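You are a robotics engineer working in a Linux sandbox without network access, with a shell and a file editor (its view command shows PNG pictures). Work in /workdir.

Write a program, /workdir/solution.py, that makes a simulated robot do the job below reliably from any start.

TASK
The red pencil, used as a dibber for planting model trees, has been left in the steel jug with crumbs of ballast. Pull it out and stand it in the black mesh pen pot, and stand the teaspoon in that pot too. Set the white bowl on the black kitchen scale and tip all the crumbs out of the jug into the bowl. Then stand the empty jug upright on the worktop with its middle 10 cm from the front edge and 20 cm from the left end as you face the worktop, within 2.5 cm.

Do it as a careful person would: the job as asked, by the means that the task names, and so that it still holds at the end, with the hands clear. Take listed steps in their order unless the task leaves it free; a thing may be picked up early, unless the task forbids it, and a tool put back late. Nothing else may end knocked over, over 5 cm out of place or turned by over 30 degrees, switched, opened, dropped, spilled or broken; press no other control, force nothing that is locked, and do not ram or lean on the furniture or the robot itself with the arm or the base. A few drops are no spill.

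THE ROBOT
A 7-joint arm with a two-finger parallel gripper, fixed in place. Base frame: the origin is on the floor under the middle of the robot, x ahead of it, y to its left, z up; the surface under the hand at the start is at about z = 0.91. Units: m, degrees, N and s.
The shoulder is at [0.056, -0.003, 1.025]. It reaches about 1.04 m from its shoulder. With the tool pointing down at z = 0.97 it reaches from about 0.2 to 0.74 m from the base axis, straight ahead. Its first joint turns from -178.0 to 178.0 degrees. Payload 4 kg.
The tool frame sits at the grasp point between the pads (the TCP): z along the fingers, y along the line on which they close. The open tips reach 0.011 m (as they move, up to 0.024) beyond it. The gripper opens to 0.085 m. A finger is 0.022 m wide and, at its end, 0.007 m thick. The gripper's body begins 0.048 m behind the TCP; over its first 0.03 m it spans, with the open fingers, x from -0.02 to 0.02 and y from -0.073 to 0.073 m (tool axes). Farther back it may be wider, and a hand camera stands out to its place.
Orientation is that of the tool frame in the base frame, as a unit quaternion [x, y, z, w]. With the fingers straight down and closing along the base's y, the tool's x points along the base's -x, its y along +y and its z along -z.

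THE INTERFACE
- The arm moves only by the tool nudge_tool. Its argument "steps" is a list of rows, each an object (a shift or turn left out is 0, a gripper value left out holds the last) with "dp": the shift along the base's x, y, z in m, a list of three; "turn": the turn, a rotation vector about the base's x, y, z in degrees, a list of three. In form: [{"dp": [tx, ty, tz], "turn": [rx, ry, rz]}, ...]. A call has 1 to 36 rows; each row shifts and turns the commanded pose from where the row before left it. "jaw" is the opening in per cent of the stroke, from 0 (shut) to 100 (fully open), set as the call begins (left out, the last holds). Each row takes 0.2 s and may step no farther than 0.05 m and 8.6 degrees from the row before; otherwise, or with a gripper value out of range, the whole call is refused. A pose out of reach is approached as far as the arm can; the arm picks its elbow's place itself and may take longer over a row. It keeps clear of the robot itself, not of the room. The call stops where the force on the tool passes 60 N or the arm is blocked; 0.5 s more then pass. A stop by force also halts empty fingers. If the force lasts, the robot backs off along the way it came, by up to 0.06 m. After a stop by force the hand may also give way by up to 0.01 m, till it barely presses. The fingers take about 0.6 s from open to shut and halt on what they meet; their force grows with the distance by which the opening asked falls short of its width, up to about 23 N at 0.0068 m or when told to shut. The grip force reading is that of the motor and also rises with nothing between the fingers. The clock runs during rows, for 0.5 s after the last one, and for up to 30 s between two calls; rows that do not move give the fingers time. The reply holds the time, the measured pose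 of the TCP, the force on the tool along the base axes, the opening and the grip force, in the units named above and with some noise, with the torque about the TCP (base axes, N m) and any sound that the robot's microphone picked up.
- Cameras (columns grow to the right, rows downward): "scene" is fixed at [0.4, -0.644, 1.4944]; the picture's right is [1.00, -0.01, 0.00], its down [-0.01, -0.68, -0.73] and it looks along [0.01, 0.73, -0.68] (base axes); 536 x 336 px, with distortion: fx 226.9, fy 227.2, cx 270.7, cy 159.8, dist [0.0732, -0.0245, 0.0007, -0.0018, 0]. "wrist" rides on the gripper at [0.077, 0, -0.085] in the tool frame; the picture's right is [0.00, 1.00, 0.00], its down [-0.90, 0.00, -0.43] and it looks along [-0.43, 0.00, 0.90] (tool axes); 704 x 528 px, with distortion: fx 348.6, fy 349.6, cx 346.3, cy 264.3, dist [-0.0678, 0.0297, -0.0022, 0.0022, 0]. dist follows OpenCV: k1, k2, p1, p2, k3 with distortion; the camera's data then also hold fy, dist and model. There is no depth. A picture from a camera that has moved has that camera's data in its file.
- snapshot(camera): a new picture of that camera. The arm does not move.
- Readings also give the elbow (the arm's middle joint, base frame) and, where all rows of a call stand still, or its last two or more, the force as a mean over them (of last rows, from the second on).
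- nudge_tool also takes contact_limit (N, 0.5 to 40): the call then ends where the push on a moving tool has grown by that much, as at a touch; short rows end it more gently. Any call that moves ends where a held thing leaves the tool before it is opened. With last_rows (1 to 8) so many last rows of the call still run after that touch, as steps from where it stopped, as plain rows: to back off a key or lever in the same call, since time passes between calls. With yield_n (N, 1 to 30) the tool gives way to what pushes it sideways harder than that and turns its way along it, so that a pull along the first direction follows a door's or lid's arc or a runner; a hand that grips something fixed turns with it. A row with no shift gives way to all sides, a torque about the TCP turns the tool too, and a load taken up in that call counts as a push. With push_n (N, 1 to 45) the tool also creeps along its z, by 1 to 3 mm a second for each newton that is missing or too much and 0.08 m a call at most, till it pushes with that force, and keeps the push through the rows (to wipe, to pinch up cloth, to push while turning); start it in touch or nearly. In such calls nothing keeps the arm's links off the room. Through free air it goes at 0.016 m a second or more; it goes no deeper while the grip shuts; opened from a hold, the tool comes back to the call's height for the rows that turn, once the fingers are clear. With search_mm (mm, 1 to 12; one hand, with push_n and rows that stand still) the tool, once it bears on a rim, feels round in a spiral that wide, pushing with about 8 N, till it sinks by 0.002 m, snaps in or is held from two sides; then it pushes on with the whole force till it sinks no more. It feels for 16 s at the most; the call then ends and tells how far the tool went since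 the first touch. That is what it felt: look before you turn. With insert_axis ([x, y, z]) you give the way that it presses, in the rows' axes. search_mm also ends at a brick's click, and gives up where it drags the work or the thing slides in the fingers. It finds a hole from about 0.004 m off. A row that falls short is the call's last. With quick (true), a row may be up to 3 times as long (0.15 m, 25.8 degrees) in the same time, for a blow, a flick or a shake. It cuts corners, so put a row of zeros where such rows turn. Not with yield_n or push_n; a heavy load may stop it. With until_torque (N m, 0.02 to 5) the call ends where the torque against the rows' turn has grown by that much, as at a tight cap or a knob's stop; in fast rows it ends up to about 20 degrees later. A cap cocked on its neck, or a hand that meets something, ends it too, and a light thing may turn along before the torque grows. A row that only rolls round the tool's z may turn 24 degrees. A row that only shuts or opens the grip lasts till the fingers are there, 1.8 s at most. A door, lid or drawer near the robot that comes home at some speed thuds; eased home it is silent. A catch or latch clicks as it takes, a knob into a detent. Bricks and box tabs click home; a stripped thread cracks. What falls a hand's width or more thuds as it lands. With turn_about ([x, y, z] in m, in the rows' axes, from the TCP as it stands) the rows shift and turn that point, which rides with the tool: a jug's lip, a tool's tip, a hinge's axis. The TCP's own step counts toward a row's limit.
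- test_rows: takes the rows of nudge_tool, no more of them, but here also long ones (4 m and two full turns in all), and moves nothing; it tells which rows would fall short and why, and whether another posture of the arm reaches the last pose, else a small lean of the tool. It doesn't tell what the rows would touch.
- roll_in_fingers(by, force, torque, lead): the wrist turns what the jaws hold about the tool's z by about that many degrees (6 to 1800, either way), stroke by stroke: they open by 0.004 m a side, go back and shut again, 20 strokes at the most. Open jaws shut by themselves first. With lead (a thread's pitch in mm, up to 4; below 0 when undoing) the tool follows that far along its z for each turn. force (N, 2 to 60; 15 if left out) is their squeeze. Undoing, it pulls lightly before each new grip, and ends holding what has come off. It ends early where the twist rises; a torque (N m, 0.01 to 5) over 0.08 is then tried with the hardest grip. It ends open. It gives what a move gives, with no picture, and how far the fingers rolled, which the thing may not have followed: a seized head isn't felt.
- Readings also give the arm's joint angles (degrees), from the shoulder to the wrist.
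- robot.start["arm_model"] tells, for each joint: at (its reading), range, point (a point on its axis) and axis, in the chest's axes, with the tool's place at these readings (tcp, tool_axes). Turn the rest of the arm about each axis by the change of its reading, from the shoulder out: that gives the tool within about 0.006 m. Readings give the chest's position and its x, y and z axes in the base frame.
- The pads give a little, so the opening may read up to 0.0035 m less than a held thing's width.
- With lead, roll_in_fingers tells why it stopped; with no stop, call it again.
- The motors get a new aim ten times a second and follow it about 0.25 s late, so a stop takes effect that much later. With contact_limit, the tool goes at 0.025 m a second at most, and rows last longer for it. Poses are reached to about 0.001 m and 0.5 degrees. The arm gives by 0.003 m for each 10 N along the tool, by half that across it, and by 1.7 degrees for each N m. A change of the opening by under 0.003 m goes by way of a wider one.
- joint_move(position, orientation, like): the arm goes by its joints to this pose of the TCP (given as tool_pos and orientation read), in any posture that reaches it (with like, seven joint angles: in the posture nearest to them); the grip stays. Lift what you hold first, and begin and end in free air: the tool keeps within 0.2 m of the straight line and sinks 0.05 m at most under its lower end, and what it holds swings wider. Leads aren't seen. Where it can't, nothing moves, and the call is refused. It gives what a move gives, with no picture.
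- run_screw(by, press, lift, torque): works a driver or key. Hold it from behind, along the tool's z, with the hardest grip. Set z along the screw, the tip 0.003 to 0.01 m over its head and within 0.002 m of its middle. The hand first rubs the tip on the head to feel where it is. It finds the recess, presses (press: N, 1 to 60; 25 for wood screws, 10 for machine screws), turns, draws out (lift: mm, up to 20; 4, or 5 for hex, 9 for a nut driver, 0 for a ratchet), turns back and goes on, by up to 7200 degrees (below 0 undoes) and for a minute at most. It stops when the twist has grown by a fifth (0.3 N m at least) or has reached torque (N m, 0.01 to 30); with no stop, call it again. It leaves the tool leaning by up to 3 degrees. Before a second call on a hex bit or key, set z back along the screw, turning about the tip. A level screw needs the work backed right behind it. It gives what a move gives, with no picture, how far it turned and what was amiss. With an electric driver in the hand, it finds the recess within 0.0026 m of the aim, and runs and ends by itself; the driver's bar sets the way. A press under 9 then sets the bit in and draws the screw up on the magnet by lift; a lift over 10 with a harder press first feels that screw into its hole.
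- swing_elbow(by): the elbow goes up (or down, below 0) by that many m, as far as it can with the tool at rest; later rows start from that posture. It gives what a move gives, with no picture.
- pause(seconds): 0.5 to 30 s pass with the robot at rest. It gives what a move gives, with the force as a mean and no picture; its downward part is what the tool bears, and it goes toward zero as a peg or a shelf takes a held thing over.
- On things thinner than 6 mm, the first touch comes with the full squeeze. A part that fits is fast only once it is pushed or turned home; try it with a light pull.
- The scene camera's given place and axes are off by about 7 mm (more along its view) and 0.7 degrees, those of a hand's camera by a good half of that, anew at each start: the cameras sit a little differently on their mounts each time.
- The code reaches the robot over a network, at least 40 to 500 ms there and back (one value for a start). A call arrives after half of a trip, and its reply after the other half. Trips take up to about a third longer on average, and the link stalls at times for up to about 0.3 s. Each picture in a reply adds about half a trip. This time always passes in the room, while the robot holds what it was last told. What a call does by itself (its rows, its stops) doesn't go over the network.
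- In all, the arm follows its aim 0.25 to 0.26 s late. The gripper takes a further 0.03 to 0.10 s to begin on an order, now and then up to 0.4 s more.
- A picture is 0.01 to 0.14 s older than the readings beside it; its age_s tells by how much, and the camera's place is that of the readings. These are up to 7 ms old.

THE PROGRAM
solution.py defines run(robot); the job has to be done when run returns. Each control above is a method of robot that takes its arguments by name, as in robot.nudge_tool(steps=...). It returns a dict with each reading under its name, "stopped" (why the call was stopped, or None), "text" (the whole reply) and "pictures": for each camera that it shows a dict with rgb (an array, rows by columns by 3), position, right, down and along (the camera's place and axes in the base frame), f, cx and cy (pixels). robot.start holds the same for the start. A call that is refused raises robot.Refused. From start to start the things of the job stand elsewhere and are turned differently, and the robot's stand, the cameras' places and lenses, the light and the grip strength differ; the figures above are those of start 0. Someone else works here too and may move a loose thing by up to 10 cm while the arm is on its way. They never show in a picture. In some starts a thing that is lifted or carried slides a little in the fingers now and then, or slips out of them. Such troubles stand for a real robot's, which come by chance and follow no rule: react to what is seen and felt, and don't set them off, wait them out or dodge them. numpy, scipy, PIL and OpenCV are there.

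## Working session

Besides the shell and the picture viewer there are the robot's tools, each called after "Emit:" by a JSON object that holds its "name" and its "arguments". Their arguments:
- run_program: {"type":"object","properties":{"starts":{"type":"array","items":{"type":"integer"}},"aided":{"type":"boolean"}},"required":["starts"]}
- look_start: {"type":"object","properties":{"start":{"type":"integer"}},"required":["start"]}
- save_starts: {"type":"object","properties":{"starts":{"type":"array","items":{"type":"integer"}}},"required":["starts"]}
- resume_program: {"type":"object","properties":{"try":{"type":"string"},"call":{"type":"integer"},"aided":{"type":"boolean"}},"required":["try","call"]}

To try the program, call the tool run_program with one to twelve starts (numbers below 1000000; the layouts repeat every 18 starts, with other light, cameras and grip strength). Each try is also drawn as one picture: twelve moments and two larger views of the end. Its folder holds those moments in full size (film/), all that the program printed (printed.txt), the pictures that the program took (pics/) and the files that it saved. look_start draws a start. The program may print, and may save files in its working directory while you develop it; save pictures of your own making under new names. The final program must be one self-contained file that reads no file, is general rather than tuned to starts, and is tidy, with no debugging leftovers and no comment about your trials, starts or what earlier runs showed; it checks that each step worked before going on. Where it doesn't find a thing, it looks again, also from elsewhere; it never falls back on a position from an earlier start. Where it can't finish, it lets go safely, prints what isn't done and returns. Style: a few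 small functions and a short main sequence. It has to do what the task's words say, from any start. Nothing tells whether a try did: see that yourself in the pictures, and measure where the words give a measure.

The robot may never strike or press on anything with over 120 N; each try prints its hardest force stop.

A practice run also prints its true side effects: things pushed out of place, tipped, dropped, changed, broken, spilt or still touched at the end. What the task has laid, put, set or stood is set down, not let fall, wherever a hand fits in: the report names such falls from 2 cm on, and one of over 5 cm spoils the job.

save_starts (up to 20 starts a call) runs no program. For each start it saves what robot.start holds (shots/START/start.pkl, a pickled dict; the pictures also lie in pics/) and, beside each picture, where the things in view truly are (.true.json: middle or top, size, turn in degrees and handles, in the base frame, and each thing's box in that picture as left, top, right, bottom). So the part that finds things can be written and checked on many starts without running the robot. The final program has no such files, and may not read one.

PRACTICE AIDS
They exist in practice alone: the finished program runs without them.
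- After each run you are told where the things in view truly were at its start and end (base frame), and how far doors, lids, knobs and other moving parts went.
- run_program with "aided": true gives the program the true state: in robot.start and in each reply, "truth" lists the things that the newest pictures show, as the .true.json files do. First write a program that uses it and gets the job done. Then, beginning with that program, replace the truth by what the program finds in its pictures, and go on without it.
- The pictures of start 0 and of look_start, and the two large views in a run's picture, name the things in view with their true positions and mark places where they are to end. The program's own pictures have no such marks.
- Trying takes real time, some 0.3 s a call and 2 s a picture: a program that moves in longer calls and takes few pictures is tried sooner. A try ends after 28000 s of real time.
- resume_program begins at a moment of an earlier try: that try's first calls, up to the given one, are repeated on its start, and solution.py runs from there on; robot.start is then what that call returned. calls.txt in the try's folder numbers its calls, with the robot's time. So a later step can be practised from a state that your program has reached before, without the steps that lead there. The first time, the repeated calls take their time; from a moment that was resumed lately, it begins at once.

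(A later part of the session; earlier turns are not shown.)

View /tmp/a.png

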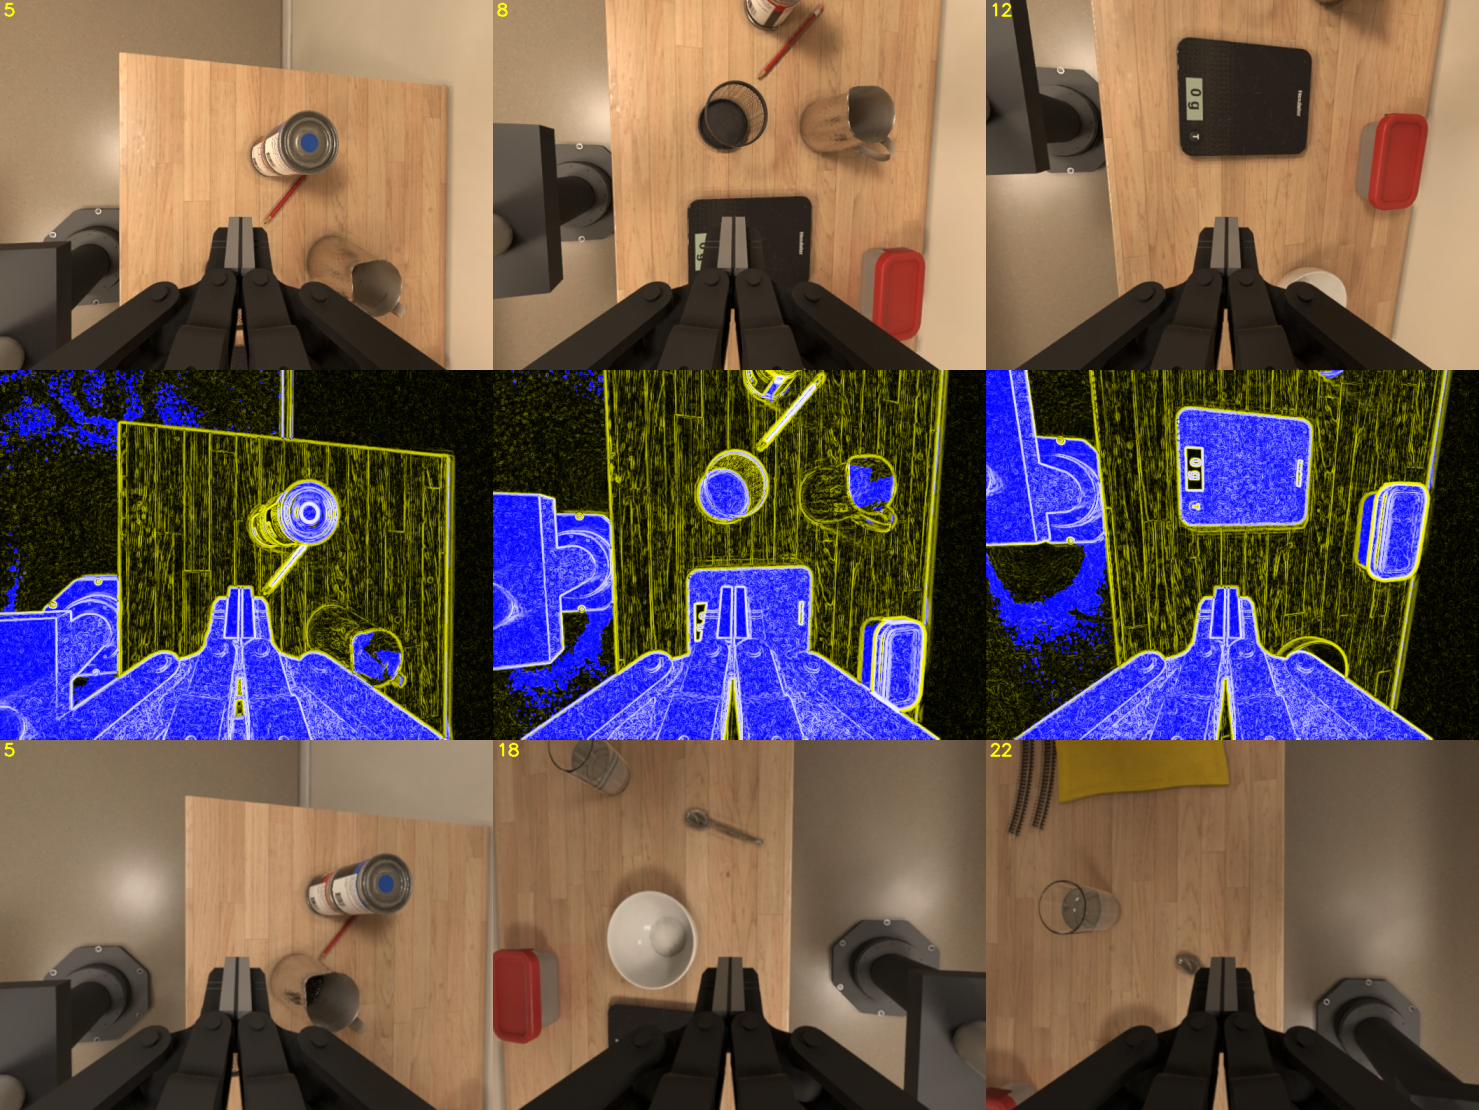

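```bash
cd /workdir/dev; cat common.py data.py t_jug.py | cut -c1-220; ls ../runs/*/shots.pkl
```

```text
from data import *
import time
for f in ('1_geometry','2_things','3_vision'): exec(open(f'/workdir/parts/{f}.py').read())
np.set_printoptions(precision=1,suppress=True,linewidth=200)
M=pickle.load(open('/workdir/dev/mounts.pkl','rb'))
def getviews(s,cal=True):
    v,T=load(sets()[s]); m0,m=M[s]
    a=np.vstack([o[0]['rgb'][::4,::4].reshape(-1,3) for o in v]).astype(float)
    wood=np.median(a[woody(a)&(a[:,0]>70)],0)
    return [View(o[0],frame(o[0]['position'],o[0]['along'],o[0]['down'])@inv(m0),m if cal else m0,wood,hand(o[2])) for o in v],T,wood
def show(view,items=()):
    im=np.uint8(np.clip(view.rgb*[165,126,90],0,255))[...,::-1].copy(); im[view.clear<0.5]+=np.uint8([40,0,0])
    for pts in items:
        for p in view.project(pts): 
            if abs(p).max()<2000: cv2.circle(im,np.int32(p*16),16,(0,255,0),-1,cv2.LINE_AA,4)
    return im
NAMES={'jug':'ballast jug','pen pot':'pen pot','bowl':'mixing bowl','scale':'kitchen scale','teaspoon':'teaspoon','tins':'small enamel tin','pencil':'pencil'}
import pickle,glob,numpy as np,sys,re
sys.path.insert(0,'/workdir')
def sets():
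    out={}
    for f in glob.glob('/workdir/runs/01[12]_start*/views.pkl'):
        out[int(re.search(r'start(\d+)',f).group(1))]=f
    return dict(sorted(out.items(),key=lambda kv:kv[0]%18))
def load(f):
    v=pickle.load(open(f,'rb')); T={}
    for o in v:
        for t in o[1]:
            if t['name']=='small enamel tin' and t['centre'][2]<1: continue
            T[t['name']]=t
    return v,T
from plan import *
H=hand(0.085); keep=[3,4,5,6,10,11,12,13,14,15,16,17,18]
Hd=Thing('h',[SHAFT],{},1,[(0,0,0,0.04,0.116),(-0.036,0,0,0.012,0.116),(0.055,0,0,0.009,0.104),(0.066,0,0,0.009,0.104),(0.078,0,0,0.011,0.1)])
if len(sys.argv)==1:
  for tilt in (58,66,74,82,90):
    o=f'{tilt}: '
    for toward in (0,20,35,45,55,65,115,125,135,145,160,180):
        g=frame(0.102*UP,slant(toward,tilt),-heading(toward+90)); 
        fin=np.array([(x,y,z,0.003) for x in (-0.008,0.008) for y in (-0.046,0.046) for z in np.arange(-0.03,0.01,0.005)]); palm=np.array([(x,y,-0.052,0.004) for x in (-0.012,0,0.012) for y in np.arange(-0.03,0.031,0.01)
        o+=f" {toward}:"+'/'.join(f"{(Hd.distance(carried(g,b[:,:3]))-b[:,3]).min()*1e3:.0f}" for b in (fin,palm,H[keep]))
    print(o)
def pours2(room,grip,turn,up,back,final):
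    bowl=room.poses[BOWL][:3,3]+0.068*UP
    for toward in range(0,360,15):
        side=bearing(grip[:3,2])+turn; lip=0.039*heading(side)+0.115*UP; keys=[]
        for tilt in (20,45,70,95,120,final):
            spot=bowl-0.015*heading(toward)-back*heading(toward-turn)+(up+max(0,0.125*np.cos(np.radians(tilt-8))))*UP
            pose=upright(spot,toward-side)@upright(-lip,0); keys.append(turned(pose,heading(toward+90),tilt,spot)@grip)
        yield 0,keys,grip
for s in map(int,sys.argv[1:]):
    arm,room=world(s); P=room.poses; del P[SPOON]; P[PENCIL]=upright(P[POT][:3,3]+[-0.01,0.01,0.076],135)@motion([0,0,0,0,-55,0]); P[BOWL]=upright(carried(P[SCALE],[PAN])[0],0)
    goal=carried(P[CORNER],[[0.1,-0.2,0.002]])[0]; print('layout',s)
    for tilt in (58,66,74,82):
        o=f' {tilt} take '
        for toward in (-130,-50,-35,0,35,45,55,130,145):
            g=frame(0.102*UP,slant(toward,tilt),-heading(toward+90)); w=arm.ranked(takes(P[JUG],[(0,g,g)]),hand(0.085),[JUG]); o+=f" {toward}:{w[0].cost:.1f}" if w else ''
        g=frame(0.102*UP,slant(45,tilt),-heading(135)); sh=hand(0.08,JUG,g); w=arm.ranked(onto(goal,g,JUG_MIDDLE),sh,[JUG]); o+=f" | put {len(w)} {w[0].cost if w else 0:.1f} | pour"
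        for turn in (-90,-75,-60,60,75,90):
            for up,back in ((0.022,0),(0.035,0.015)):
                w=arm.ranked(pours2(room,g,turn,up,back,140),sh,[JUG]); o+=f" {turn}{'ab'[back>0]}:{len(w)},{w[0].cost:.1f}" if w else ''
        print(o)
../runs/014_start4/shots.pkl
../runs/015_start4/shots.pkl
../runs/016_start4/shots.pkl
../runs/016_start6/shots.pkl
../runs/017_start15/shots.pkl
../runs/017_start6/shots.pkl
../runs/024_start15/shots.pkl
../runs/024_start6/shots.pkl
../runs/025_start10/shots.pkl
../runs/025_start15/shots.pkl
../runs/026_start12/shots.pkl
../runs/026_start8/shots.pkl
../runs/032_start15/shots.pkl
../runs/032_start2/shots.pkl
../runs/032_start3/shots.pkl
../runs/032_start8/shots.pkl
```

```bash
cd /workdir && ls && ls dev parts runs | head -120 && wc -l parts/* && cat parts/1_geometry.py parts/2_*.py
```

```text
__pycache__
base.py
build.sh
cam.py
dev
ex.py
exp.sh
grid.py
kin.py
lay.py
mont.py
parts
pics
runs
shots
solution.py
src
start0
t1.py
tab.py
dev:
common.py
data.py
dbg.py
debug.py
e1.py
e2.py
e3.py
e4.py
e5.py
e6.py
e7.py
e8.py
e9.py
ed.py
lg.sh
mounts.pkl
plan.py
s8.pkl
shots.py
t8.py
t_15.py
t_cal.py
t_cal2.py
t_com.py
t_e7.py
t_f.py
t_find.py
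t_hand.py
t_hue.py
t_in.py
t_in2.py
t_in3.py
t_j2.py
t_j3.py
t_j4.py
t_jug.py
t_map.py
t_pen.py
t_pot.py
t_prof.py
t_route.py
t_shape.py
t_sp.py
t_sp2.py
t_sp3.py
t_sp4.py
t_spoon.py
v0.py

parts:
1_geometry.py
2_things.py
3_vision.py
4_arm.py
5_eye.py
6_plans.py
7_steps.py

runs:
002_start1
003_start4
004_start4
005_start4
006_start15
007_start15
008_start3
009_start3
010_start16
010_start3
010_start5
011_start10
011_start11
011_start12
011_start17
011_start6
011_start8
012_start18
012_start19
012_start20
012_start21
012_start22
012_start23
012_start25
012_start27
012_start31
012_start32
012_start33
012_start34
013_start6
014_start4
015_start4
016_start4
016_start6
017_start15
017_start6
018_start15
019_start15
020_start15
021_start1
021_start19
022_start1
022_start19
023_start15
024_start15
024_start6
025_start10
025_start15
026_start12
026_start8
027_start8
028_start8
029_start4
030_start11
030_start6
031_start17
031_start3
032_start15
032_start2
032_start3
  130 parts/1_geometry.py
  108 parts/2_things.py
  192 parts/3_vision.py
  171 parts/4_arm.py
  132 parts/5_eye.py
  113 parts/6_plans.py
  185 parts/7_steps.py
 1031 total
"""Pencil and teaspoon into the pen pot, bowl onto the scale, crumbs into the bowl, jug onto its place.

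Things are found in the hand camera's pictures by their outlines and colours. Poses are 4 x 4 matrices.
"""
from bisect import insort
from collections import namedtuple
from contextlib import suppress
from functools import partial
from itertools import combinations, product
from operator import itemgetter

import cv2
import numpy as np
from numpy.linalg import inv, norm
from scipy.optimize import least_squares
from scipy.spatial.transform import Rotation as Rot

UP = np.array([0.0, 0.0, 1.0])
TOP = 0.91          # height of the worktop
TIP = 0.023         # how far the nearly shut fingertips reach beyond the TCP
OPEN = 0.085        # the widest gap
RELEASE = 0.016     # how much wider the fingers go to let go
MIDDLE, REACH = np.array([0.62, -0.07, TOP]), (0.38, 0.78)    # the area that is searched


class Setback(Exception):
    """A step did not work."""


# ---------------------------------------------------------------- geometry

def unit(v):
    return np.asarray(v, float) / norm(v, axis=-1, keepdims=True)


def heading(degrees):
    angle = np.radians(degrees)
    return np.stack([np.cos(angle), np.sin(angle), 0 * angle], -1)


def bearing(v):
    return np.degrees(np.arctan2(v[1], v[0]))


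def slant(toward, tilt):
    """The direction that leans from straight down toward a heading."""
    return heading(toward) * np.sin(np.radians(tilt)) - UP * np.cos(np.radians(tilt))


def frame(origin, z, y):
    pose = np.eye(4)
    x = unit(np.cross(y, z))
    pose[:3] = np.column_stack([x, np.cross(unit(z), x), unit(z), origin])
    return pose


def motion(six):
    """The pose, or poses, for a shift and a rotation vector in degrees."""
    six = np.asarray(six, float)
    pose = np.tile(np.eye(4), six.shape[:-1] + (1, 1))
    pose[..., :3, :3] = Rot.from_rotvec(six[..., 3:], degrees=True).as_matrix()
    pose[..., :3, 3] = six[..., :3]
    return pose


def upright(place, yaw):
    return motion([*place, 0, 0, yaw])


def shifted(pose, by):
    pose = pose.copy()
    pose[..., :3, 3] += by
    return pose


def turned(pose, axis, degrees, about):
    return shifted(motion([0, 0, 0, *unit(axis) * degrees]) @ shifted(pose, -about), about)


def carried(pose, points):
    """Takes points from a pose's own frame to the frame that the pose is given in."""
    return np.asarray(points) @ np.swapaxes(pose[..., :3, :3], -1, -2) + pose[..., None, :3, 3]


def apart(a, b):
    return norm(a[..., :2, 3] - b[..., :2, 3], axis=-1)


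def slants(pose):
    return pose[..., 2, 2] < 0.9999


def outside(a, b):
    """Signed distance from a corner, given how far a point is beyond each of its two sides."""
    return np.hypot(np.maximum(a, 0), np.maximum(b, 0)) + np.minimum(np.maximum(a, b), 0)


def through(keys, step=0.03, angle=7.0):
    """Poses in small steps along straight lines through the key poses."""
    path = [keys[0]]
    for a, b in zip(keys, keys[1:]):
        move = np.r_[b[:3, 3] - a[:3, 3], Rot.from_matrix(b[:3, :3] @ a[:3, :3].T).as_rotvec(degrees=True)]
        count = int(max(norm(move[:3]) / step, norm(move[3:]) / angle)) + 1
        path.extend(shifted(motion(np.outer(np.arange(1, count + 1) / count, move)) @ shifted(a, -a[:3, 3]), a[:3, 3]))


def ring(radius, z, count=48):
    return heading(np.linspace(0, 360, count + 1)) * np.reshape(radius, (-1, 1)) + z * UP


def line(*corners):
    sides = [np.linspace(a, b, int(norm(np.subtract(b, a)) / 0.005) + 1)[:-1] for a, b in zip(corners, corners[1:])]
    return np.vstack([*sides, corners[-1]])


def plane(middle, reach, step):
    """A level grid of points round a middle."""
    x, y = np.meshgrid(*(np.arange(-r, r, step) for r in reach))
    return np.dstack([x, y, 0 * x]) + middle


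def mirrored(curve):
    return [curve, curve * [1, -1, 1]]


def balls(centres, radius):
    return np.column_stack([centres, np.full(len(centres), radius)])


# ---------------------------------------------------------------- the things

class Thing:
    """A thing in its own frame: outline curves, spots of known colour, and the room it takes up.

    A tube is (x, y, inner radius, outer radius, height) and stands upright; a ball is (x, y, z, radius).
    """

    def __init__(self, name, curves, spots, sure, tubes=(), body=(), yaws=(0,)):
        self.name, self.spots, self.sure, self.yaws = name, spots, sure, yaws
        self.tubes, self.body = np.reshape(tubes, (-1, 5)), np.reshape(body, (-1, 4))
        self.points = np.vstack([(curve[1:] + curve[:-1]) / 2 for curve in curves])
        self.tangents = unit(np.vstack([np.diff(curve, axis=0) for curve in curves]))

    def distance(self, points):
        if not len(self.tubes):
            return (norm(points[..., None, :] - self.body[:, :3], axis=-1) - self.body[:, 3]).min(-1, initial=1)
        x, y, inner, outer, height = self.tubes.T
        radial = np.hypot(points[..., :1] - x, points[..., 1:2] - y)
        return outside(np.maximum(radial - outer, inner - radial), points[..., 2:] - height).min(-1)


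SPOUTED = 0.039 + 0.009 * np.exp(-np.linspace(-10, 10, 49) ** 2)
JUG = Thing('jug', [ring(SPOUTED, 0.115), ring(0.046, 0.005, 24), *mirrored(line((0.046, 0.007, 0.103), (0.072, 0.007, 0.103)))],
            {'steel': np.vstack([ring(0.03, 0.115, 12), line((-0.042, 0, 0.115), (-0.036, 0, 0.115))])}, 0.3,
            [(0, 0, 0, 0.04, 0.116), (0, 0, 0, 0.048, 0.06), (-0.036, 0, 0, 0.012, 0.116),
             (0.055, 0, 0, 0.012, 0.104), (0.078, 0, 0, 0.013, 0.102)],
            np.vstack([balls(ring(0.036, 0.014, 8), 0.014), balls(ring(0.022, 0.055, 6), 0.025),
                       balls(ring(0.031, 0.107, 8), 0.01), [(0.07, 0, 0.075, 0.026), (0.058, 0, 0.045, 0.016)]]),
            range(0, 360, 15))
JUG_MIDDLE = np.array([0.01, 0, 0])
POT = Thing('pen pot', [ring(0.039, 0.097), ring(0.036, 0.004, 24)],
            {'dark': np.vstack([ring(0.038, 0.096, 24), ring(0.025, 0.003, 12)])}, 0.18, [(0, 0, 0.036, 0.04, 0.098)])
BOWL = Thing('bowl', [ring(0.0745, 0.067)], {'pale': ring(0.066, 0.067, 16)}, 0.25, [(0, 0, 0, 0.075, 0.068)],
             np.vstack([balls(ring(0.058, 0.052, 10), 0.019), balls(ring(0.028, 0.022, 6), 0.022)]))
SCALE = Thing('scale', [*mirrored(line((-0.09, 0.085, 0.016), (0.09, 0.085, 0.016))),
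                        *(line((x, -0.065, 0.016), (x, 0.065, 0.016)) for x in (-0.11, 0.11))],
              {'dark': ring(0.062, 0.018, 16), 'pale': line((-0.094, -0.025, 0.018), (-0.094, 0.025, 0.018))}, 0.2,
              [(x, y, 0, 0.055, 0.018) for x in (-0.06, 0, 0.06) for y in (-0.035, 0.035)], yaws=range(0, 360, 5))
PAN = np.array([0.018, 0, 0.018])
STEM = line((-0.066, 0, 0.002), (-0.03, 0, 0.006), (0.012, 0, 0.013), (0.022, 0, 0.011))
STEM_SIDE = STEM + np.outer(np.interp(STEM[:, 0], (-0.05, 0.012), (0.0043, 0.0018)), (0, 1, 0))
STEM_END = ring(0.0043, 0, 12)[3:10] + STEM[0] + [0.001, 0, 0]
SCOOP, SCOOP_MIDDLE = ring(1, 0, 24) * [-0.0228, 0.0133, 0], np.array([0.0475, 0, 0.009])
SPOON = Thing('teaspoon', [SCOOP[1:-1] + SCOOP_MIDDLE, STEM_END, *mirrored(STEM_SIDE)],
              {'metal': np.vstack([STEM, 0.7 * SCOOP[::2] + SCOOP_MIDDLE]), 'light': ring(1, 0, 12) * [0.08, 0.025, 0],
               'bare': np.vstack([*mirrored(STEM_SIDE[:-2] + [0, 0.003, 0]), STEM_END - [0.004, 0, 0],
                                  1.25 * SCOOP[2:-2] + SCOOP_MIDDLE])}, 0.2,
              body=np.vstack([balls(STEM[::3], 0.005), balls(0.55 * SCOOP[:-1:6] + SCOOP_MIDDLE, 0.007)]),
              yaws=range(0, 360, 5))
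HELD_SPOON = Thing('teaspoon', [SCOOP[1:-1] + SCOOP_MIDDLE, STEM_END, STEM_END, *mirrored(STEM_SIDE)],
                   {'not red': STEM}, 0)
SHAFT = line((-0.066, 0, 0), (0.066, 0, 0))
PENCIL = Thing('pencil', mirrored(SHAFT + [0, 0.0037, 0]),
               {'red': SHAFT, 'not red': np.vstack([*mirrored(SHAFT[::2] + [0, 0.008, 0]),
                                                    *(SHAFT[::2] / 22 + [x, 0, 0] for x in (-0.072, 0.072))])}, 0.1,
               body=balls(np.linspace(-1.25 * SHAFT[-1], 1.25 * SHAFT[-1], 15), 0.005))
TINS = Thing('tins', [ring(0.036, 0.143), ring(0.011, 0.143, 12)], {'blue': ring(0.006, 0.143, 6)}, 0.2,
             [(0, 0, 0, 0.038, 0.144)])
GLASS = Thing('glass', [ring(0.039, 0.105)], {'metal': ring(0.012, 0.05, 8), 'bare': ring(0.05, 0.105, 12)}, 0.12,
              [(0, 0, 0, 0.041, 0.107)])
BOX = Thing('box', mirrored(line((-0.085, 0, 0.064), (-0.085, 0.049, 0.064), (0.085, 0.049, 0.064), (0.085, 0, 0.064))),
            {'red': ring(0.035, 0.066, 12)}, 0.15, [(x, 0, 0, 0.056, 0.068) for x in (-0.04, 0, 0.04)], yaws=range(0, 180, 10))
CORNER = Thing('corner of the worktop', [line((0, -0.2, 0), (0, 0, 0), (0.2, 0, 0))],
               {'light': line((0.01, -0.1, 0), (0.01, -0.01, 0), (0.1, -0.01, 0))}, 0.4, yaws=(-4, -2, 0, 2, 4))
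THINGS = BOWL, SCALE, TINS, JUG, POT, BOX, CORNER, GLASS, SPOON, PENCIL
UNKNOWN = Thing('whatever may stand on the worktop', [SHAFT], {}, 1, [(10.3, 0, 0, 10, TOP + 0.17)])


def hand(gap, thing=None, grip=None):
    """Balls in the tool frame that cover the hand and a thing that it holds; grip is the tool's pose on the thing."""
    side = [(0.005, gap / 2 + 0.002, TIP - 0.007, 0.006), (-0.005, gap / 2 + 0.002, TIP - 0.007, 0.006),
            (0, gap / 2 + 0.004, -0.008, 0.012), (0, gap / 2 + 0.012, -0.034, 0.02), (0, gap / 4 + 0.036, -0.062, 0.019),
            (0, gap / 8 + 0.025, -0.078, 0.02), (0.063, 0.024, -0.163, 0.025),
            (-0.049, 0.008, -0.094, 0.016), (-0.049, 0.008, -0.112, 0.016)]
    middle = [(0, 0, -0.078, 0.028), (0, 0, -0.115, 0.038), (0.085, 0, -0.102, 0.024), (0.058, 0, -0.122, 0.015)]
    wrist = [(0, 0, z, 0.043) for z in np.arange(-0.135, -0.32, -0.035)]
    load = balls(carried(inv(grip), thing.body[:, :3]), thing.body[:, 3]) if thing else np.empty((0, 4))
    return np.vstack([side, np.multiply(side, [1, -1, 1, 1]), middle, wrist, load])


class Room:
    """Where the things were last seen, and what the arm has to keep clear of."""

    def __init__(self, scene_camera):
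        self.scene_camera, self.poses, self.potted = scene_camera, {}, []

    def update(self, thing, pose):
        for content in self.potted * (thing is POT):
            self.poses[content] = shifted(self.poses[content], (pose - self.poses[POT])[:3, 3])
        self.poses[thing] = pose

    @property
    def front(self):
        return self.poses[CORNER][0, 3] if CORNER in self.poses else 0.33

    def clearance(self, centres, radii, ignore=()):
        """The least gap between anything and each row of balls. The worktop, being known well, counts as farther."""
        x, z, camera = centres[..., 0] - self.front, centres[..., 2] - TOP, centres - self.scene_camera
        worktop, wall, cupboard, ceiling = outside(-x, z), 0.59 - x, outside(0.26 - x, 0.5 - z), 0.72 - z
        gaps = [worktop + 0.02 * (worktop > radii), wall, cupboard, ceiling,
                outside(norm(camera[..., :2], axis=-1) - 0.05, -camera[..., 2] - 0.04)]
        for thing, pose in self.poses.items():
            if thing not in ignore:
                gaps.append(thing.distance(carried(inv(pose), centres)))
        return (np.min(gaps, 0) - radii).min(-1)
```

```bash
cd /workdir && cat parts/3_*.py parts/4_*.py
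```

```text
# ---------------------------------------------------------------- seeing

def woody(rgb):
    r, g, b = np.moveaxis(rgb, -1, 0)
    return (r > 1.45 * b) & (r < 2.3 * b) & (g > 0.68 * r)


def colours(rgb):
    """Where a picture, in colours relative to the worktop's, shows each kind of surface."""
    r, g, b = np.moveaxis(cv2.GaussianBlur(rgb, None, 0.7) + 0.02, -1, 0)
    grey = np.uint8(np.clip(100 + 800 * np.log((g + 0.1) / (r + 0.1)) + 600 * np.maximum(0.42 - r, 0), 0, 255))
    metal = np.clip((np.float32(grey) - cv2.medianBlur(grey, 121) - 10) / 30, 0, 1)
    red = (g < 0.68 * r) & (r > 0.15)
    kinds = {'light': g > 0.5, 'dark': g < 0.55, 'pale': (b > 0.9) & (b > 1.25 * r), 'blue': b > 3 * r,
             'steel': (g < 1.1) & ((b > 1.12 * r) | (g < 0.5)), 'metal': metal, 'bare': 1 - metal,
             'red': red, 'not red': ~red}
    return {kind: np.float32(mask) for kind, mask in kinds.items()}


def edges(rgb, faint=0.052):
    """Directions of the edges in brightness and hue, as doubled angles (cos, sin); the length nears 1 at a clear edge."""
    layers = cv2.GaussianBlur(np.dstack([rgb, 7 * np.log((rgb[..., 1] + 0.15) / (rgb[..., 0] + 0.15))]), None, 0.6)
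    dx, dy = (cv2.Sobel(layers, cv2.CV_32F, *d) / 8 for d in ((1, 0), (0, 1)))
    xx, yy, xy = (cv2.transform(part, np.ones((1, 4))) for part in (dx * dx, dy * dy, dx * dy))
    strength = np.sqrt(xx + yy) + 1e-6
    return np.dstack([yy - xx, -2 * xy]) / (strength * (strength + faint) + faint ** 2)[..., None]


class View:
    """A picture of the hand camera. What the hand's balls hide is marked as not clear."""

    def __init__(self, picture, tool, mount, wood, shape):
        self.lens = np.array([[picture['f'], 0, picture['cx']], [0, picture['fy'], picture['cy']], [0, 0, 1]])
        self.rgb = cv2.undistort(np.float32(picture['rgb'] / wood), self.lens, np.array(picture['dist']))
        self.camera, self.colours, self.edges = tool @ mount, colours(self.rgb), edges(self.rgb)
        self.clear = np.pad(np.ones(np.subtract(self.rgb.shape[:2], 8), np.float32), 4)
        for seen, radius in zip(carried(inv(mount), shape[:, :3]) @ self.lens.T, shape[:, 3]):
            if seen[2] > 1.2 * radius:
                cv2.circle(self.clear, np.int32(seen[:2] / seen[2]), int(picture['f'] * (radius + 0.004) / seen[2]), 0, -1)

    def project(self, points):
        seen = carried(inv(self.camera), points) @ self.lens.T
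        return np.float32(seen[..., :2] / np.maximum(seen[..., 2:], 1e-3))

    def sample(self, image, points):
        return cv2.remap(image, self.project(points), None, cv2.INTER_LINEAR)

    def rays(self, pixels):
        return np.column_stack([pixels, np.ones(len(pixels))]) @ (self.camera[:3, :3] @ inv(self.lens)).T


def meet(origin, rays, point=TOP * UP, normal=UP):
    """Where rays meet a plane."""
    return origin + rays * ((point - origin) @ normal / (rays @ normal))[:, None]


def mount_error(views, wood):
    """The shift and turn of the camera on its mount that makes the grain of the worktop agree between views."""
    step, spread = 0.00125, np.repeat([0.003, 0.3], 3)
    grid = plane(MIDDLE, REACH, step)
    maps = [view.sample(view.rgb, grid) * np.float32(wood) for view in views]
    masks = [cv2.erode(np.uint8(woody(rgb) & (rgb[..., 0] > 70)), np.ones((31, 31))) for rgb in maps]
    grain = [np.uint8(np.clip(128 + 8 * (rgb - cv2.GaussianBlur(rgb, None, 5))[..., 1], 0, 255)) for rgb in maps]
    pairs = []
    for i, j in combinations(range(len(views)), 2):
        marks = cv2.goodFeaturesToTrack(grain[i], 150, 0.05, 12, mask=masks[i] & masks[j], blockSize=15)
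        if marks is not None:
            found, ok, _ = cv2.calcOpticalFlowPyrLK(grain[i], grain[j], marks, None, winSize=(31, 31), maxLevel=2)
            spots = (grid[0, 0] + step * pixels[ok > 0] @ np.eye(2, 3) for pixels in (marks, found))
            pairs.append([(views[k].camera, carried(inv(views[k].camera), its)) for k, its in zip((i, j), spots)])

    def misfit(six):
        def landed(camera, rays):
            camera = camera @ motion(six * spread)
            return meet(camera[:3, 3], rays @ camera[:3, :3].T)[:, :2].ravel()
        return np.concatenate([(landed(*a) - landed(*b)) / 0.0003 for a, b in pairs] + [six])

    return motion(least_squares(misfit, np.zeros(6), loss='cauchy').x * spread)


def pooled(views, points, values, unseen=0.0):
    """For each point, the mean of its values over the views that show it."""
    clear = np.array([view.sample(view.clear, points) for view in views])
    return ((clear * values).sum(0) + 0.2 * unseen) / (clear.sum(0) + 0.2)


def share(views, points, kind):
    return pooled(views, points, [view.sample(view.colours[kind], points) for view in views], 0.5)


def visible(thing, views, pose):
    return np.max([view.sample(view.clear, carried(pose, thing.points)[None]) for view in views], 0).mean()


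def match(thing, views, poses, blur=0.7):
    """How well each pose explains the views, from 0 to 1."""
    points, ahead = carried(poses, thing.points), carried(poses, thing.points + 0.001 * thing.tangents)
    fits = []
    for view in views:
        along = view.project(ahead) - view.project(points)
        angle = 2 * np.arctan2(along[..., 1], along[..., 0])
        edge = view.sample(cv2.GaussianBlur(view.edges, None, blur), points)
        fits.append(edge[..., 0] * np.cos(angle) + edge[..., 1] * np.sin(angle))
    shares = [share(views, carried(poses, spots), kind).mean(1) for kind, spots in thing.spots.items()]
    return pooled(views, points, fits).mean(1) * np.prod(shares, 0)


def refine(thing, views, pose, spread=None, pivot=np.eye(4)):
    """The best score and pose near a guess, by ever finer random shifts and turns of a frame on the thing."""
    if spread is None:
        spread = [0.004, 0.004, 0.004, 0, 3, 3] if slants(pose) else [0.004, 0.004, 0, 0, 0, 5 * (len(thing.yaws) > 1)]
    rng = np.random.default_rng(0)
    for size in 0.6 ** np.arange(7):
        steps = rng.normal(size=(120, 6)) * np.linspace(0, size, 120)[:, None] * spread
        poses = pose @ pivot @ motion(steps) @ inv(pivot)
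        scores = match(thing, views, poses, 0.6 + 1.5 * size)
        pose = poses[scores.argmax()]
    return scores.max(), pose


def standing(thing, views, middle, reach):
    """Upright poses round a middle at which the thing fits a map made from the views."""
    level, step = np.median(thing.points[:, 2]), 0.002
    grid = plane(middle + level * UP, reach, step)
    field = np.array([edges(view.sample(view.rgb, grid), 0.087) for view in views])
    field = [cv2.GaussianBlur(pooled(views, grid, field[..., i]), None, 1) for i in (0, 1)]
    spots = [(share(views, grid, kind), its) for kind, its in thing.spots.items() if abs(its[:, 2] - level).max() < 0.02]
    flat, maps = abs(thing.points[:, 2] - level) < 0.02, []

    def mean_under(image, points, weights=1):
        cells = np.int32(np.round(carried(upright([0, 0, 0], yaw), points)[:, 1::-1] / step))
        kernel = np.zeros(2 * abs(cells).max(0) + 1)
        np.add.at(kernel, tuple((cells + abs(cells).max(0)).T), weights / len(cells))
        return cv2.filter2D(image, -1, kernel)

    for yaw in thing.yaws:
        angle = 2 * np.radians(bearing(thing.tangents[flat].T) + yaw)
        fit = sum(mean_under(part, thing.points[flat], wave(angle)) for part, wave in zip(field, (np.cos, np.sin)))
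        maps.append(fit * np.prod([mean_under(*spot) for spot in spots], 0))
    best, turn = np.max(maps, 0), np.take(thing.yaws, np.argmax(maps, 0))
    peaks = best == cv2.dilate(best, np.ones((5, 5)))
    return motion(np.column_stack([grid[peaks] - level * UP, np.outer(turn[peaks], UP)])[np.argsort(-best[peaks])[:200]])


def red_strokes(view):
    """The rays to the two ends of each long, thin red patch in a view."""
    _, labels, stats, _ = cv2.connectedComponentsWithStats(np.uint8(view.colours['red'] * view.clear))
    for label in np.flatnonzero(stats[1:, 4] > 50) + 1:
        pixels = np.float32(np.argwhere(labels == label)[:, ::-1])
        along, middle = cv2.fitLine(pixels, cv2.DIST_WELSCH, 0, 0.01, 0.01).reshape(2, 2)
        spans = (pixels - middle) @ along
        if np.ptp(spans) ** 2 > 4 * len(pixels):
            yield view.rays(middle + np.outer([spans.min(), spans.max()], along))


def pencils(views):
    """Poses of a pencil, lying or slanting, that line up with red strokes; x points to its lower end."""
    strokes = [(view.camera[:3, 3], rays) for view in views for rays in red_strokes(view)]
    poses = []
    for eye, rays in strokes:
        ends = meet(eye, rays, (TOP + 0.004) * UP)
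        options = [ends, ends[::-1]]
        for other, its in strokes:
            if norm(other - eye) > 0.02:
                ends = meet(eye, rays, other, np.cross(*its))
                options += [ends[np.argsort(-ends[:, 2])]] * bool(TOP + 0.018 < ends[:, 2].max() < TOP + 0.2)
        for high, low in options:
            if low[2] > TOP - 0.01 and 0.04 < norm(high - low) < 0.18:
                across = np.cross(UP, low - high)
                poses.append(frame(high + 0.068 * unit(low - high), np.cross(low - high, across), across))
    return np.reshape(poses, (-1, 4, 4))


def search(thing, views, allowed, middle=MIDDLE, reach=REACH):
    """The best score and pose of a thing among the allowed places. A pencil is taken to lie flat if in doubt."""
    poses = pencils(views) if thing is PENCIL else standing(thing, views, middle, reach)
    poses = poses[allowed(poses)]
    groups = [its for its in (poses[slants(poses)], poses[~slants(poses)]) if len(its)]
    found = [refine(thing, views, its[i]) for its in groups for i in np.argsort(-match(thing, views, its, 2))[:3]]
    return max(found, key=lambda one: one[0] * (0.75 if slants(one[1]) else 1), default=(0, None))


def holds_crumbs(view, pose):
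    """Whether the jug's floor is much darker than its wall."""
    def brightness(points):
        points = carried(pose, points)[None]
        return view.sample(view.rgb, points)[..., 1][view.sample(view.clear, points) > 0.5]

    floor = brightness(np.vstack([ring(radius, 0.005) for radius in (0.01, 0.02, 0.03)]))
    return np.sum(floor < 0.55 * np.median(brightness(ring(0.042, 0.06)))) > 0.15 * len(floor)


# ---------------------------------------------------------------- moving

def ball_joint(turns):
    """Z-Y-Z angles that change smoothly along a path."""
    first = np.unwrap(np.arctan2(turns[:, 1, 2], turns[:, 0, 2]), period=np.pi)
    rest = Rot.from_euler('Z', -first[:, None]).as_matrix() @ turns
    last = np.unwrap(np.arctan2(rest[:, 1, 0], rest[:, 1, 1]))
    return np.degrees(np.column_stack([first, np.arctan2(rest[:, 0, 2], rest[:, 2, 2]), last]))


Way = namedtuple('Way', 'cost keys grip posture gap', defaults=[None])
by_cost = itemgetter(0)


class Arm:
    """Plans and makes moves. The load is a held thing and the tool's pose on it; safe is a pose to back off to."""

    def __init__(self, robot, room):
        self.robot, self.room, self.reading, self.load = robot, room, robot.start, ()
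        self.safe, self.tried, self.rng = None, [], np.random.default_rng(0)
        model = robot.start['arm_model']
        points = np.array(model['point'] + [model['tcp']])
        self.shoulder = np.array(robot.start['chest position']) + [*points[0, :2], points[1, 2]]
        self.bones = norm(np.diff(points[1::2], axis=0), axis=1)
        self.limits = np.array(model['range']).T

    @property
    def pose(self):
        return motion([*self.reading['tool_pos'], *Rot.from_quat(self.reading['orientation']).as_rotvec(degrees=True)])

    @property
    def joints(self):
        return np.array(self.reading['joint angles'])

    @property
    def gap(self):
        return self.reading['finger_gap']

    @property
    def shape(self):
        return hand(self.gap, *self.load)

    def forward(self, joints):
        """The elbow's places and the tool's poses."""
        upper = Rot.from_euler('ZYZ', joints[:, :3] * [1, 1, -1], degrees=True)
        fore = upper * Rot.from_euler('Y', joints[:, 3:4], degrees=True)
        tool = fore * Rot.from_euler('ZYZ', joints[:, 4:] * [-1, 1, -1] + [0, 0, 180], degrees=True)
        elbows = self.shoulder + self.bones[0] * upper.apply(UP)
        places = elbows + self.bones[1] * fore.apply(UP) + self.bones[2] * tool.apply(UP)
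        return elbows, motion(np.hstack([places, tool.as_rotvec(degrees=True)]))

    def inverse(self, path):
        """Joint paths for a tool path, with the elbow on top or to either side and the wrist bent either way."""
        a, b, c = self.bones
        reach = path[:, :3, 3] - c * path[:, :3, 2] - self.shoulder
        span = norm(reach, axis=1)
        bend = np.arccos(np.clip((span ** 2 - a * a - b * b) / (2 * a * b), -1, 1))
        lean = np.arccos(reach[:, 2] / span) - np.arctan2(b * np.sin(bend), a + b * np.cos(bend))
        if bend.min() < 0.25 or lean.min() < -0.15:
            return
        for swivel in (0, -30, 30):
            upper = Rot.from_rotvec(unit(reach) * swivel, degrees=True) * Rot.from_euler('ZY', np.column_stack([np.radians(bearing(reach.T)), lean]))
            wrist = (upper * Rot.from_euler('Y', bend[:, None])).inv().as_matrix() @ path[:, :3, :3]
            shoulder = ball_joint(upper.as_matrix())
            if abs(shoulder[0, 2]) > 90:
                shoulder = shoulder * [1, -1, 1] + [180, 0, 180]
            joints = np.column_stack([shoulder, np.degrees(bend), ball_joint(wrist)]) * [1, 1, -1, 1, -1, 1, -1]
            for either in (joints + [0, 0, 0, 0, 0, 0, 180], joints * [1, 1, 1, 1, 1, -1, 1] + [0, 0, 0, 0, 180, 0, 0]):
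                yield either - 360 * np.round(either.mean(0) / 360)

    def forearm_clearance(self, elbows, poses):
        wrists = poses[:, :3, 3] - self.bones[2] * poses[:, :3, 2]
        return np.minimum(self.room.clearance(np.linspace(elbows, wrists, 6, axis=1), 0.055), 2 * elbows[:, 0] + 0.1)

    def rate(self, keys, shape, ignore, origin):
        """The cost of a straight path through key poses, and the posture to begin it in."""
        path, best = through(keys), (np.inf, None)
        free = self.room.clearance(carried(path, shape[:, :3]), shape[:, 3], ignore).min()
        for joints in self.inverse(path) if free > 0 else ():
            spare = max(np.minimum(joints - self.limits[0], self.limits[1] - joints).min() - 4, 1e-3)
            cost = 3 / spare + 0.006 / free + abs(joints[0] - origin).max() / 400 + abs(joints[0, 2]) / 300
            cost += 2 * (origin[5] * joints[0, 5] < 0) * (len(shape) > len(hand(0)))
            if len(path) > 1:
                cost += 6 / (abs(joints[:, 5]).min() + 2) + abs(np.diff(joints, axis=0)).max() / 40
            if cost < min(best[0], 20):
                cost += 0.006 / max(self.forearm_clearance(*self.forward(joints)).min(), 1e-6)
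                best = (cost, joints[0]) if cost < best[0] else best
        return best

    def ranked(self, options, shape=None, ignore=(), count=6, origin=None):
        """The best workable ways among options of (cost, key poses, grip), the best first."""
        shape, ways = self.shape if shape is None else shape, []
        for cost, keys, grip in sorted(options, key=by_cost):
            if len(ways) >= count and ways[count - 1].cost < cost + 0.6:
                break
            strain, posture = self.rate(keys, shape, ignore, self.joints if origin is None else origin)
            if strain < 20:
                insort(ways, Way(cost + strain, keys, grip, posture), key=by_cost)
        return ways

    def route(self, goal):
        """Postures on a clear path to a goal posture. A load stays low and over the worktop, and a vessel level."""
        start, shape = self.joints, self.shape
        via = middle = (start + goal) / 2
        parts = np.linspace(0, 1, 40)[:, None]
        for size in (1, 0.6, 0.3):
            vias = via + self.rng.normal(size=(100, 7)) * np.linspace(0, size, 100)[:, None] * [15, 20, 10, 25, 40, 40, 40]
            vias = np.clip(vias, *(self.limits + [[8], [-8]]))[:, None]
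            paths = start + (goal - start) * parts + (vias - middle) * (1 - abs(2 * parts - 1))
            elbows, poses = self.forward(paths.reshape(-1, 7))
            gaps = np.minimum(self.room.clearance(carried(poses, shape[:, :3]), shape[:, 3]),
                              self.forearm_clearance(elbows, poses) + 0.02).reshape(100, -1)
            ends = np.minimum(gaps[:, :1] + 0.15 * parts.T, gaps[:, -1:] + 0.15 * (1 - parts.T))
            costs = 200 * (np.minimum(ends, 0.035 if self.load else 0.08) - gaps).max(1) + 200 * np.maximum(0.015 - gaps, 0).max(1)
            costs += norm(np.diff(paths, axis=1), axis=2).sum(1) / 200
            if self.load:
                held = (poses @ inv(self.load[1])).reshape(100, -1, 4, 4)
                costs += 15 * held[..., 2, 3].max(1) + 30 * np.maximum(self.room.front + 0.08 - held[..., 0, 3], 0).mean(1)
                costs += 10 * (1 - held[..., 2, 2].min(1)) * (self.load[0] in (JUG, BOWL))
            via, gap = vias[costs.argmin(), 0], gaps[costs.argmin()]
        if gap.min() < min(gap[0], gap[-1], 0.004) - 0.002:
            return []
        legs = [(start, via), (via, goal)] if abs(via - middle).max() > 1 else [(start, goal)]
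        return np.vstack([np.linspace(a, b, int(abs(b - a).max() / 70) + 2)[1:] for a, b in legs])

    def start_on(self, ways):
        """Goes to the first pose of the best way that the arm can get to, and returns that way."""
        self.safe = None
        for way in ways[:6]:
            stops = self.route(way.posture)
            if len(stops):
                with suppress(self.robot.Refused):
                    for posture, pose in zip(stops, [*self.forward(stops)[1][:-1], way.keys[0]]):
                        self.note(self.robot.joint_move(position=pose[:3, 3].tolist(), like=posture.tolist(),
                                                        orientation=Rot.from_matrix(pose[:3, :3]).as_quat().tolist()))
                    self.safe = way.keys[0]
                    return way
        raise Setback('the arm finds no way there')

    def note(self, reading, touch=False):
        """Takes in the reply to a move and tells whether it ended at a touch."""
        self.reading, stop = reading, reading['stopped']
        if self.load and (self.gap < 0.0015 or 'left the tool' in str(stop)):
            thing, grip = self.load
            self.room.poses[thing], self.load = upright([*(self.pose @ inv(grip))[:2, 3], TOP], 0), ()
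            raise Setback(f'the {thing.name} slipped out of the fingers')
        if stop and not touch:
            raise Setback(stop)
        return bool(stop)

    def follow(self, *keys, step=0.03, angle=7.0, **options):
        """Moves along straight lines through key poses and tells whether a touch ended the move."""
        path = through([self.pose, *keys], step, angle)
        turns = Rot.from_matrix(path[1:, :3, :3] @ np.swapaxes(path[:-1, :3, :3], 1, 2)).as_rotvec(degrees=True)
        rows = [{'dp': dp.tolist(), 'turn': turn.tolist()} for dp, turn in zip(np.diff(path[:, :3, 3], axis=0), turns)]
        for first in range(0, len(rows), 36):
            if self.note(self.robot.nudge_tool(steps=rows[first:first + 36], **options), 'contact_limit' in options):
                return True
        return False

    def touch_down(self, goal, beyond, force=2.5):
        """Lowers the tool gently to a touch near a pose, or a little beyond it. Returns how far above it that was."""
        if not self.follow(shifted(goal, 0.006 * UP), step=0.005, contact_limit=4):
            self.follow(shifted(goal, -beyond * UP), step=0.001, contact_limit=force)
        return (self.pose - goal)[2, 3]

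    def jaw(self, gap):
        self.load = ()
        self.note(self.robot.nudge_tool(steps=[{}] * 2, jaw=100 * gap / OPEN), touch=True)
```

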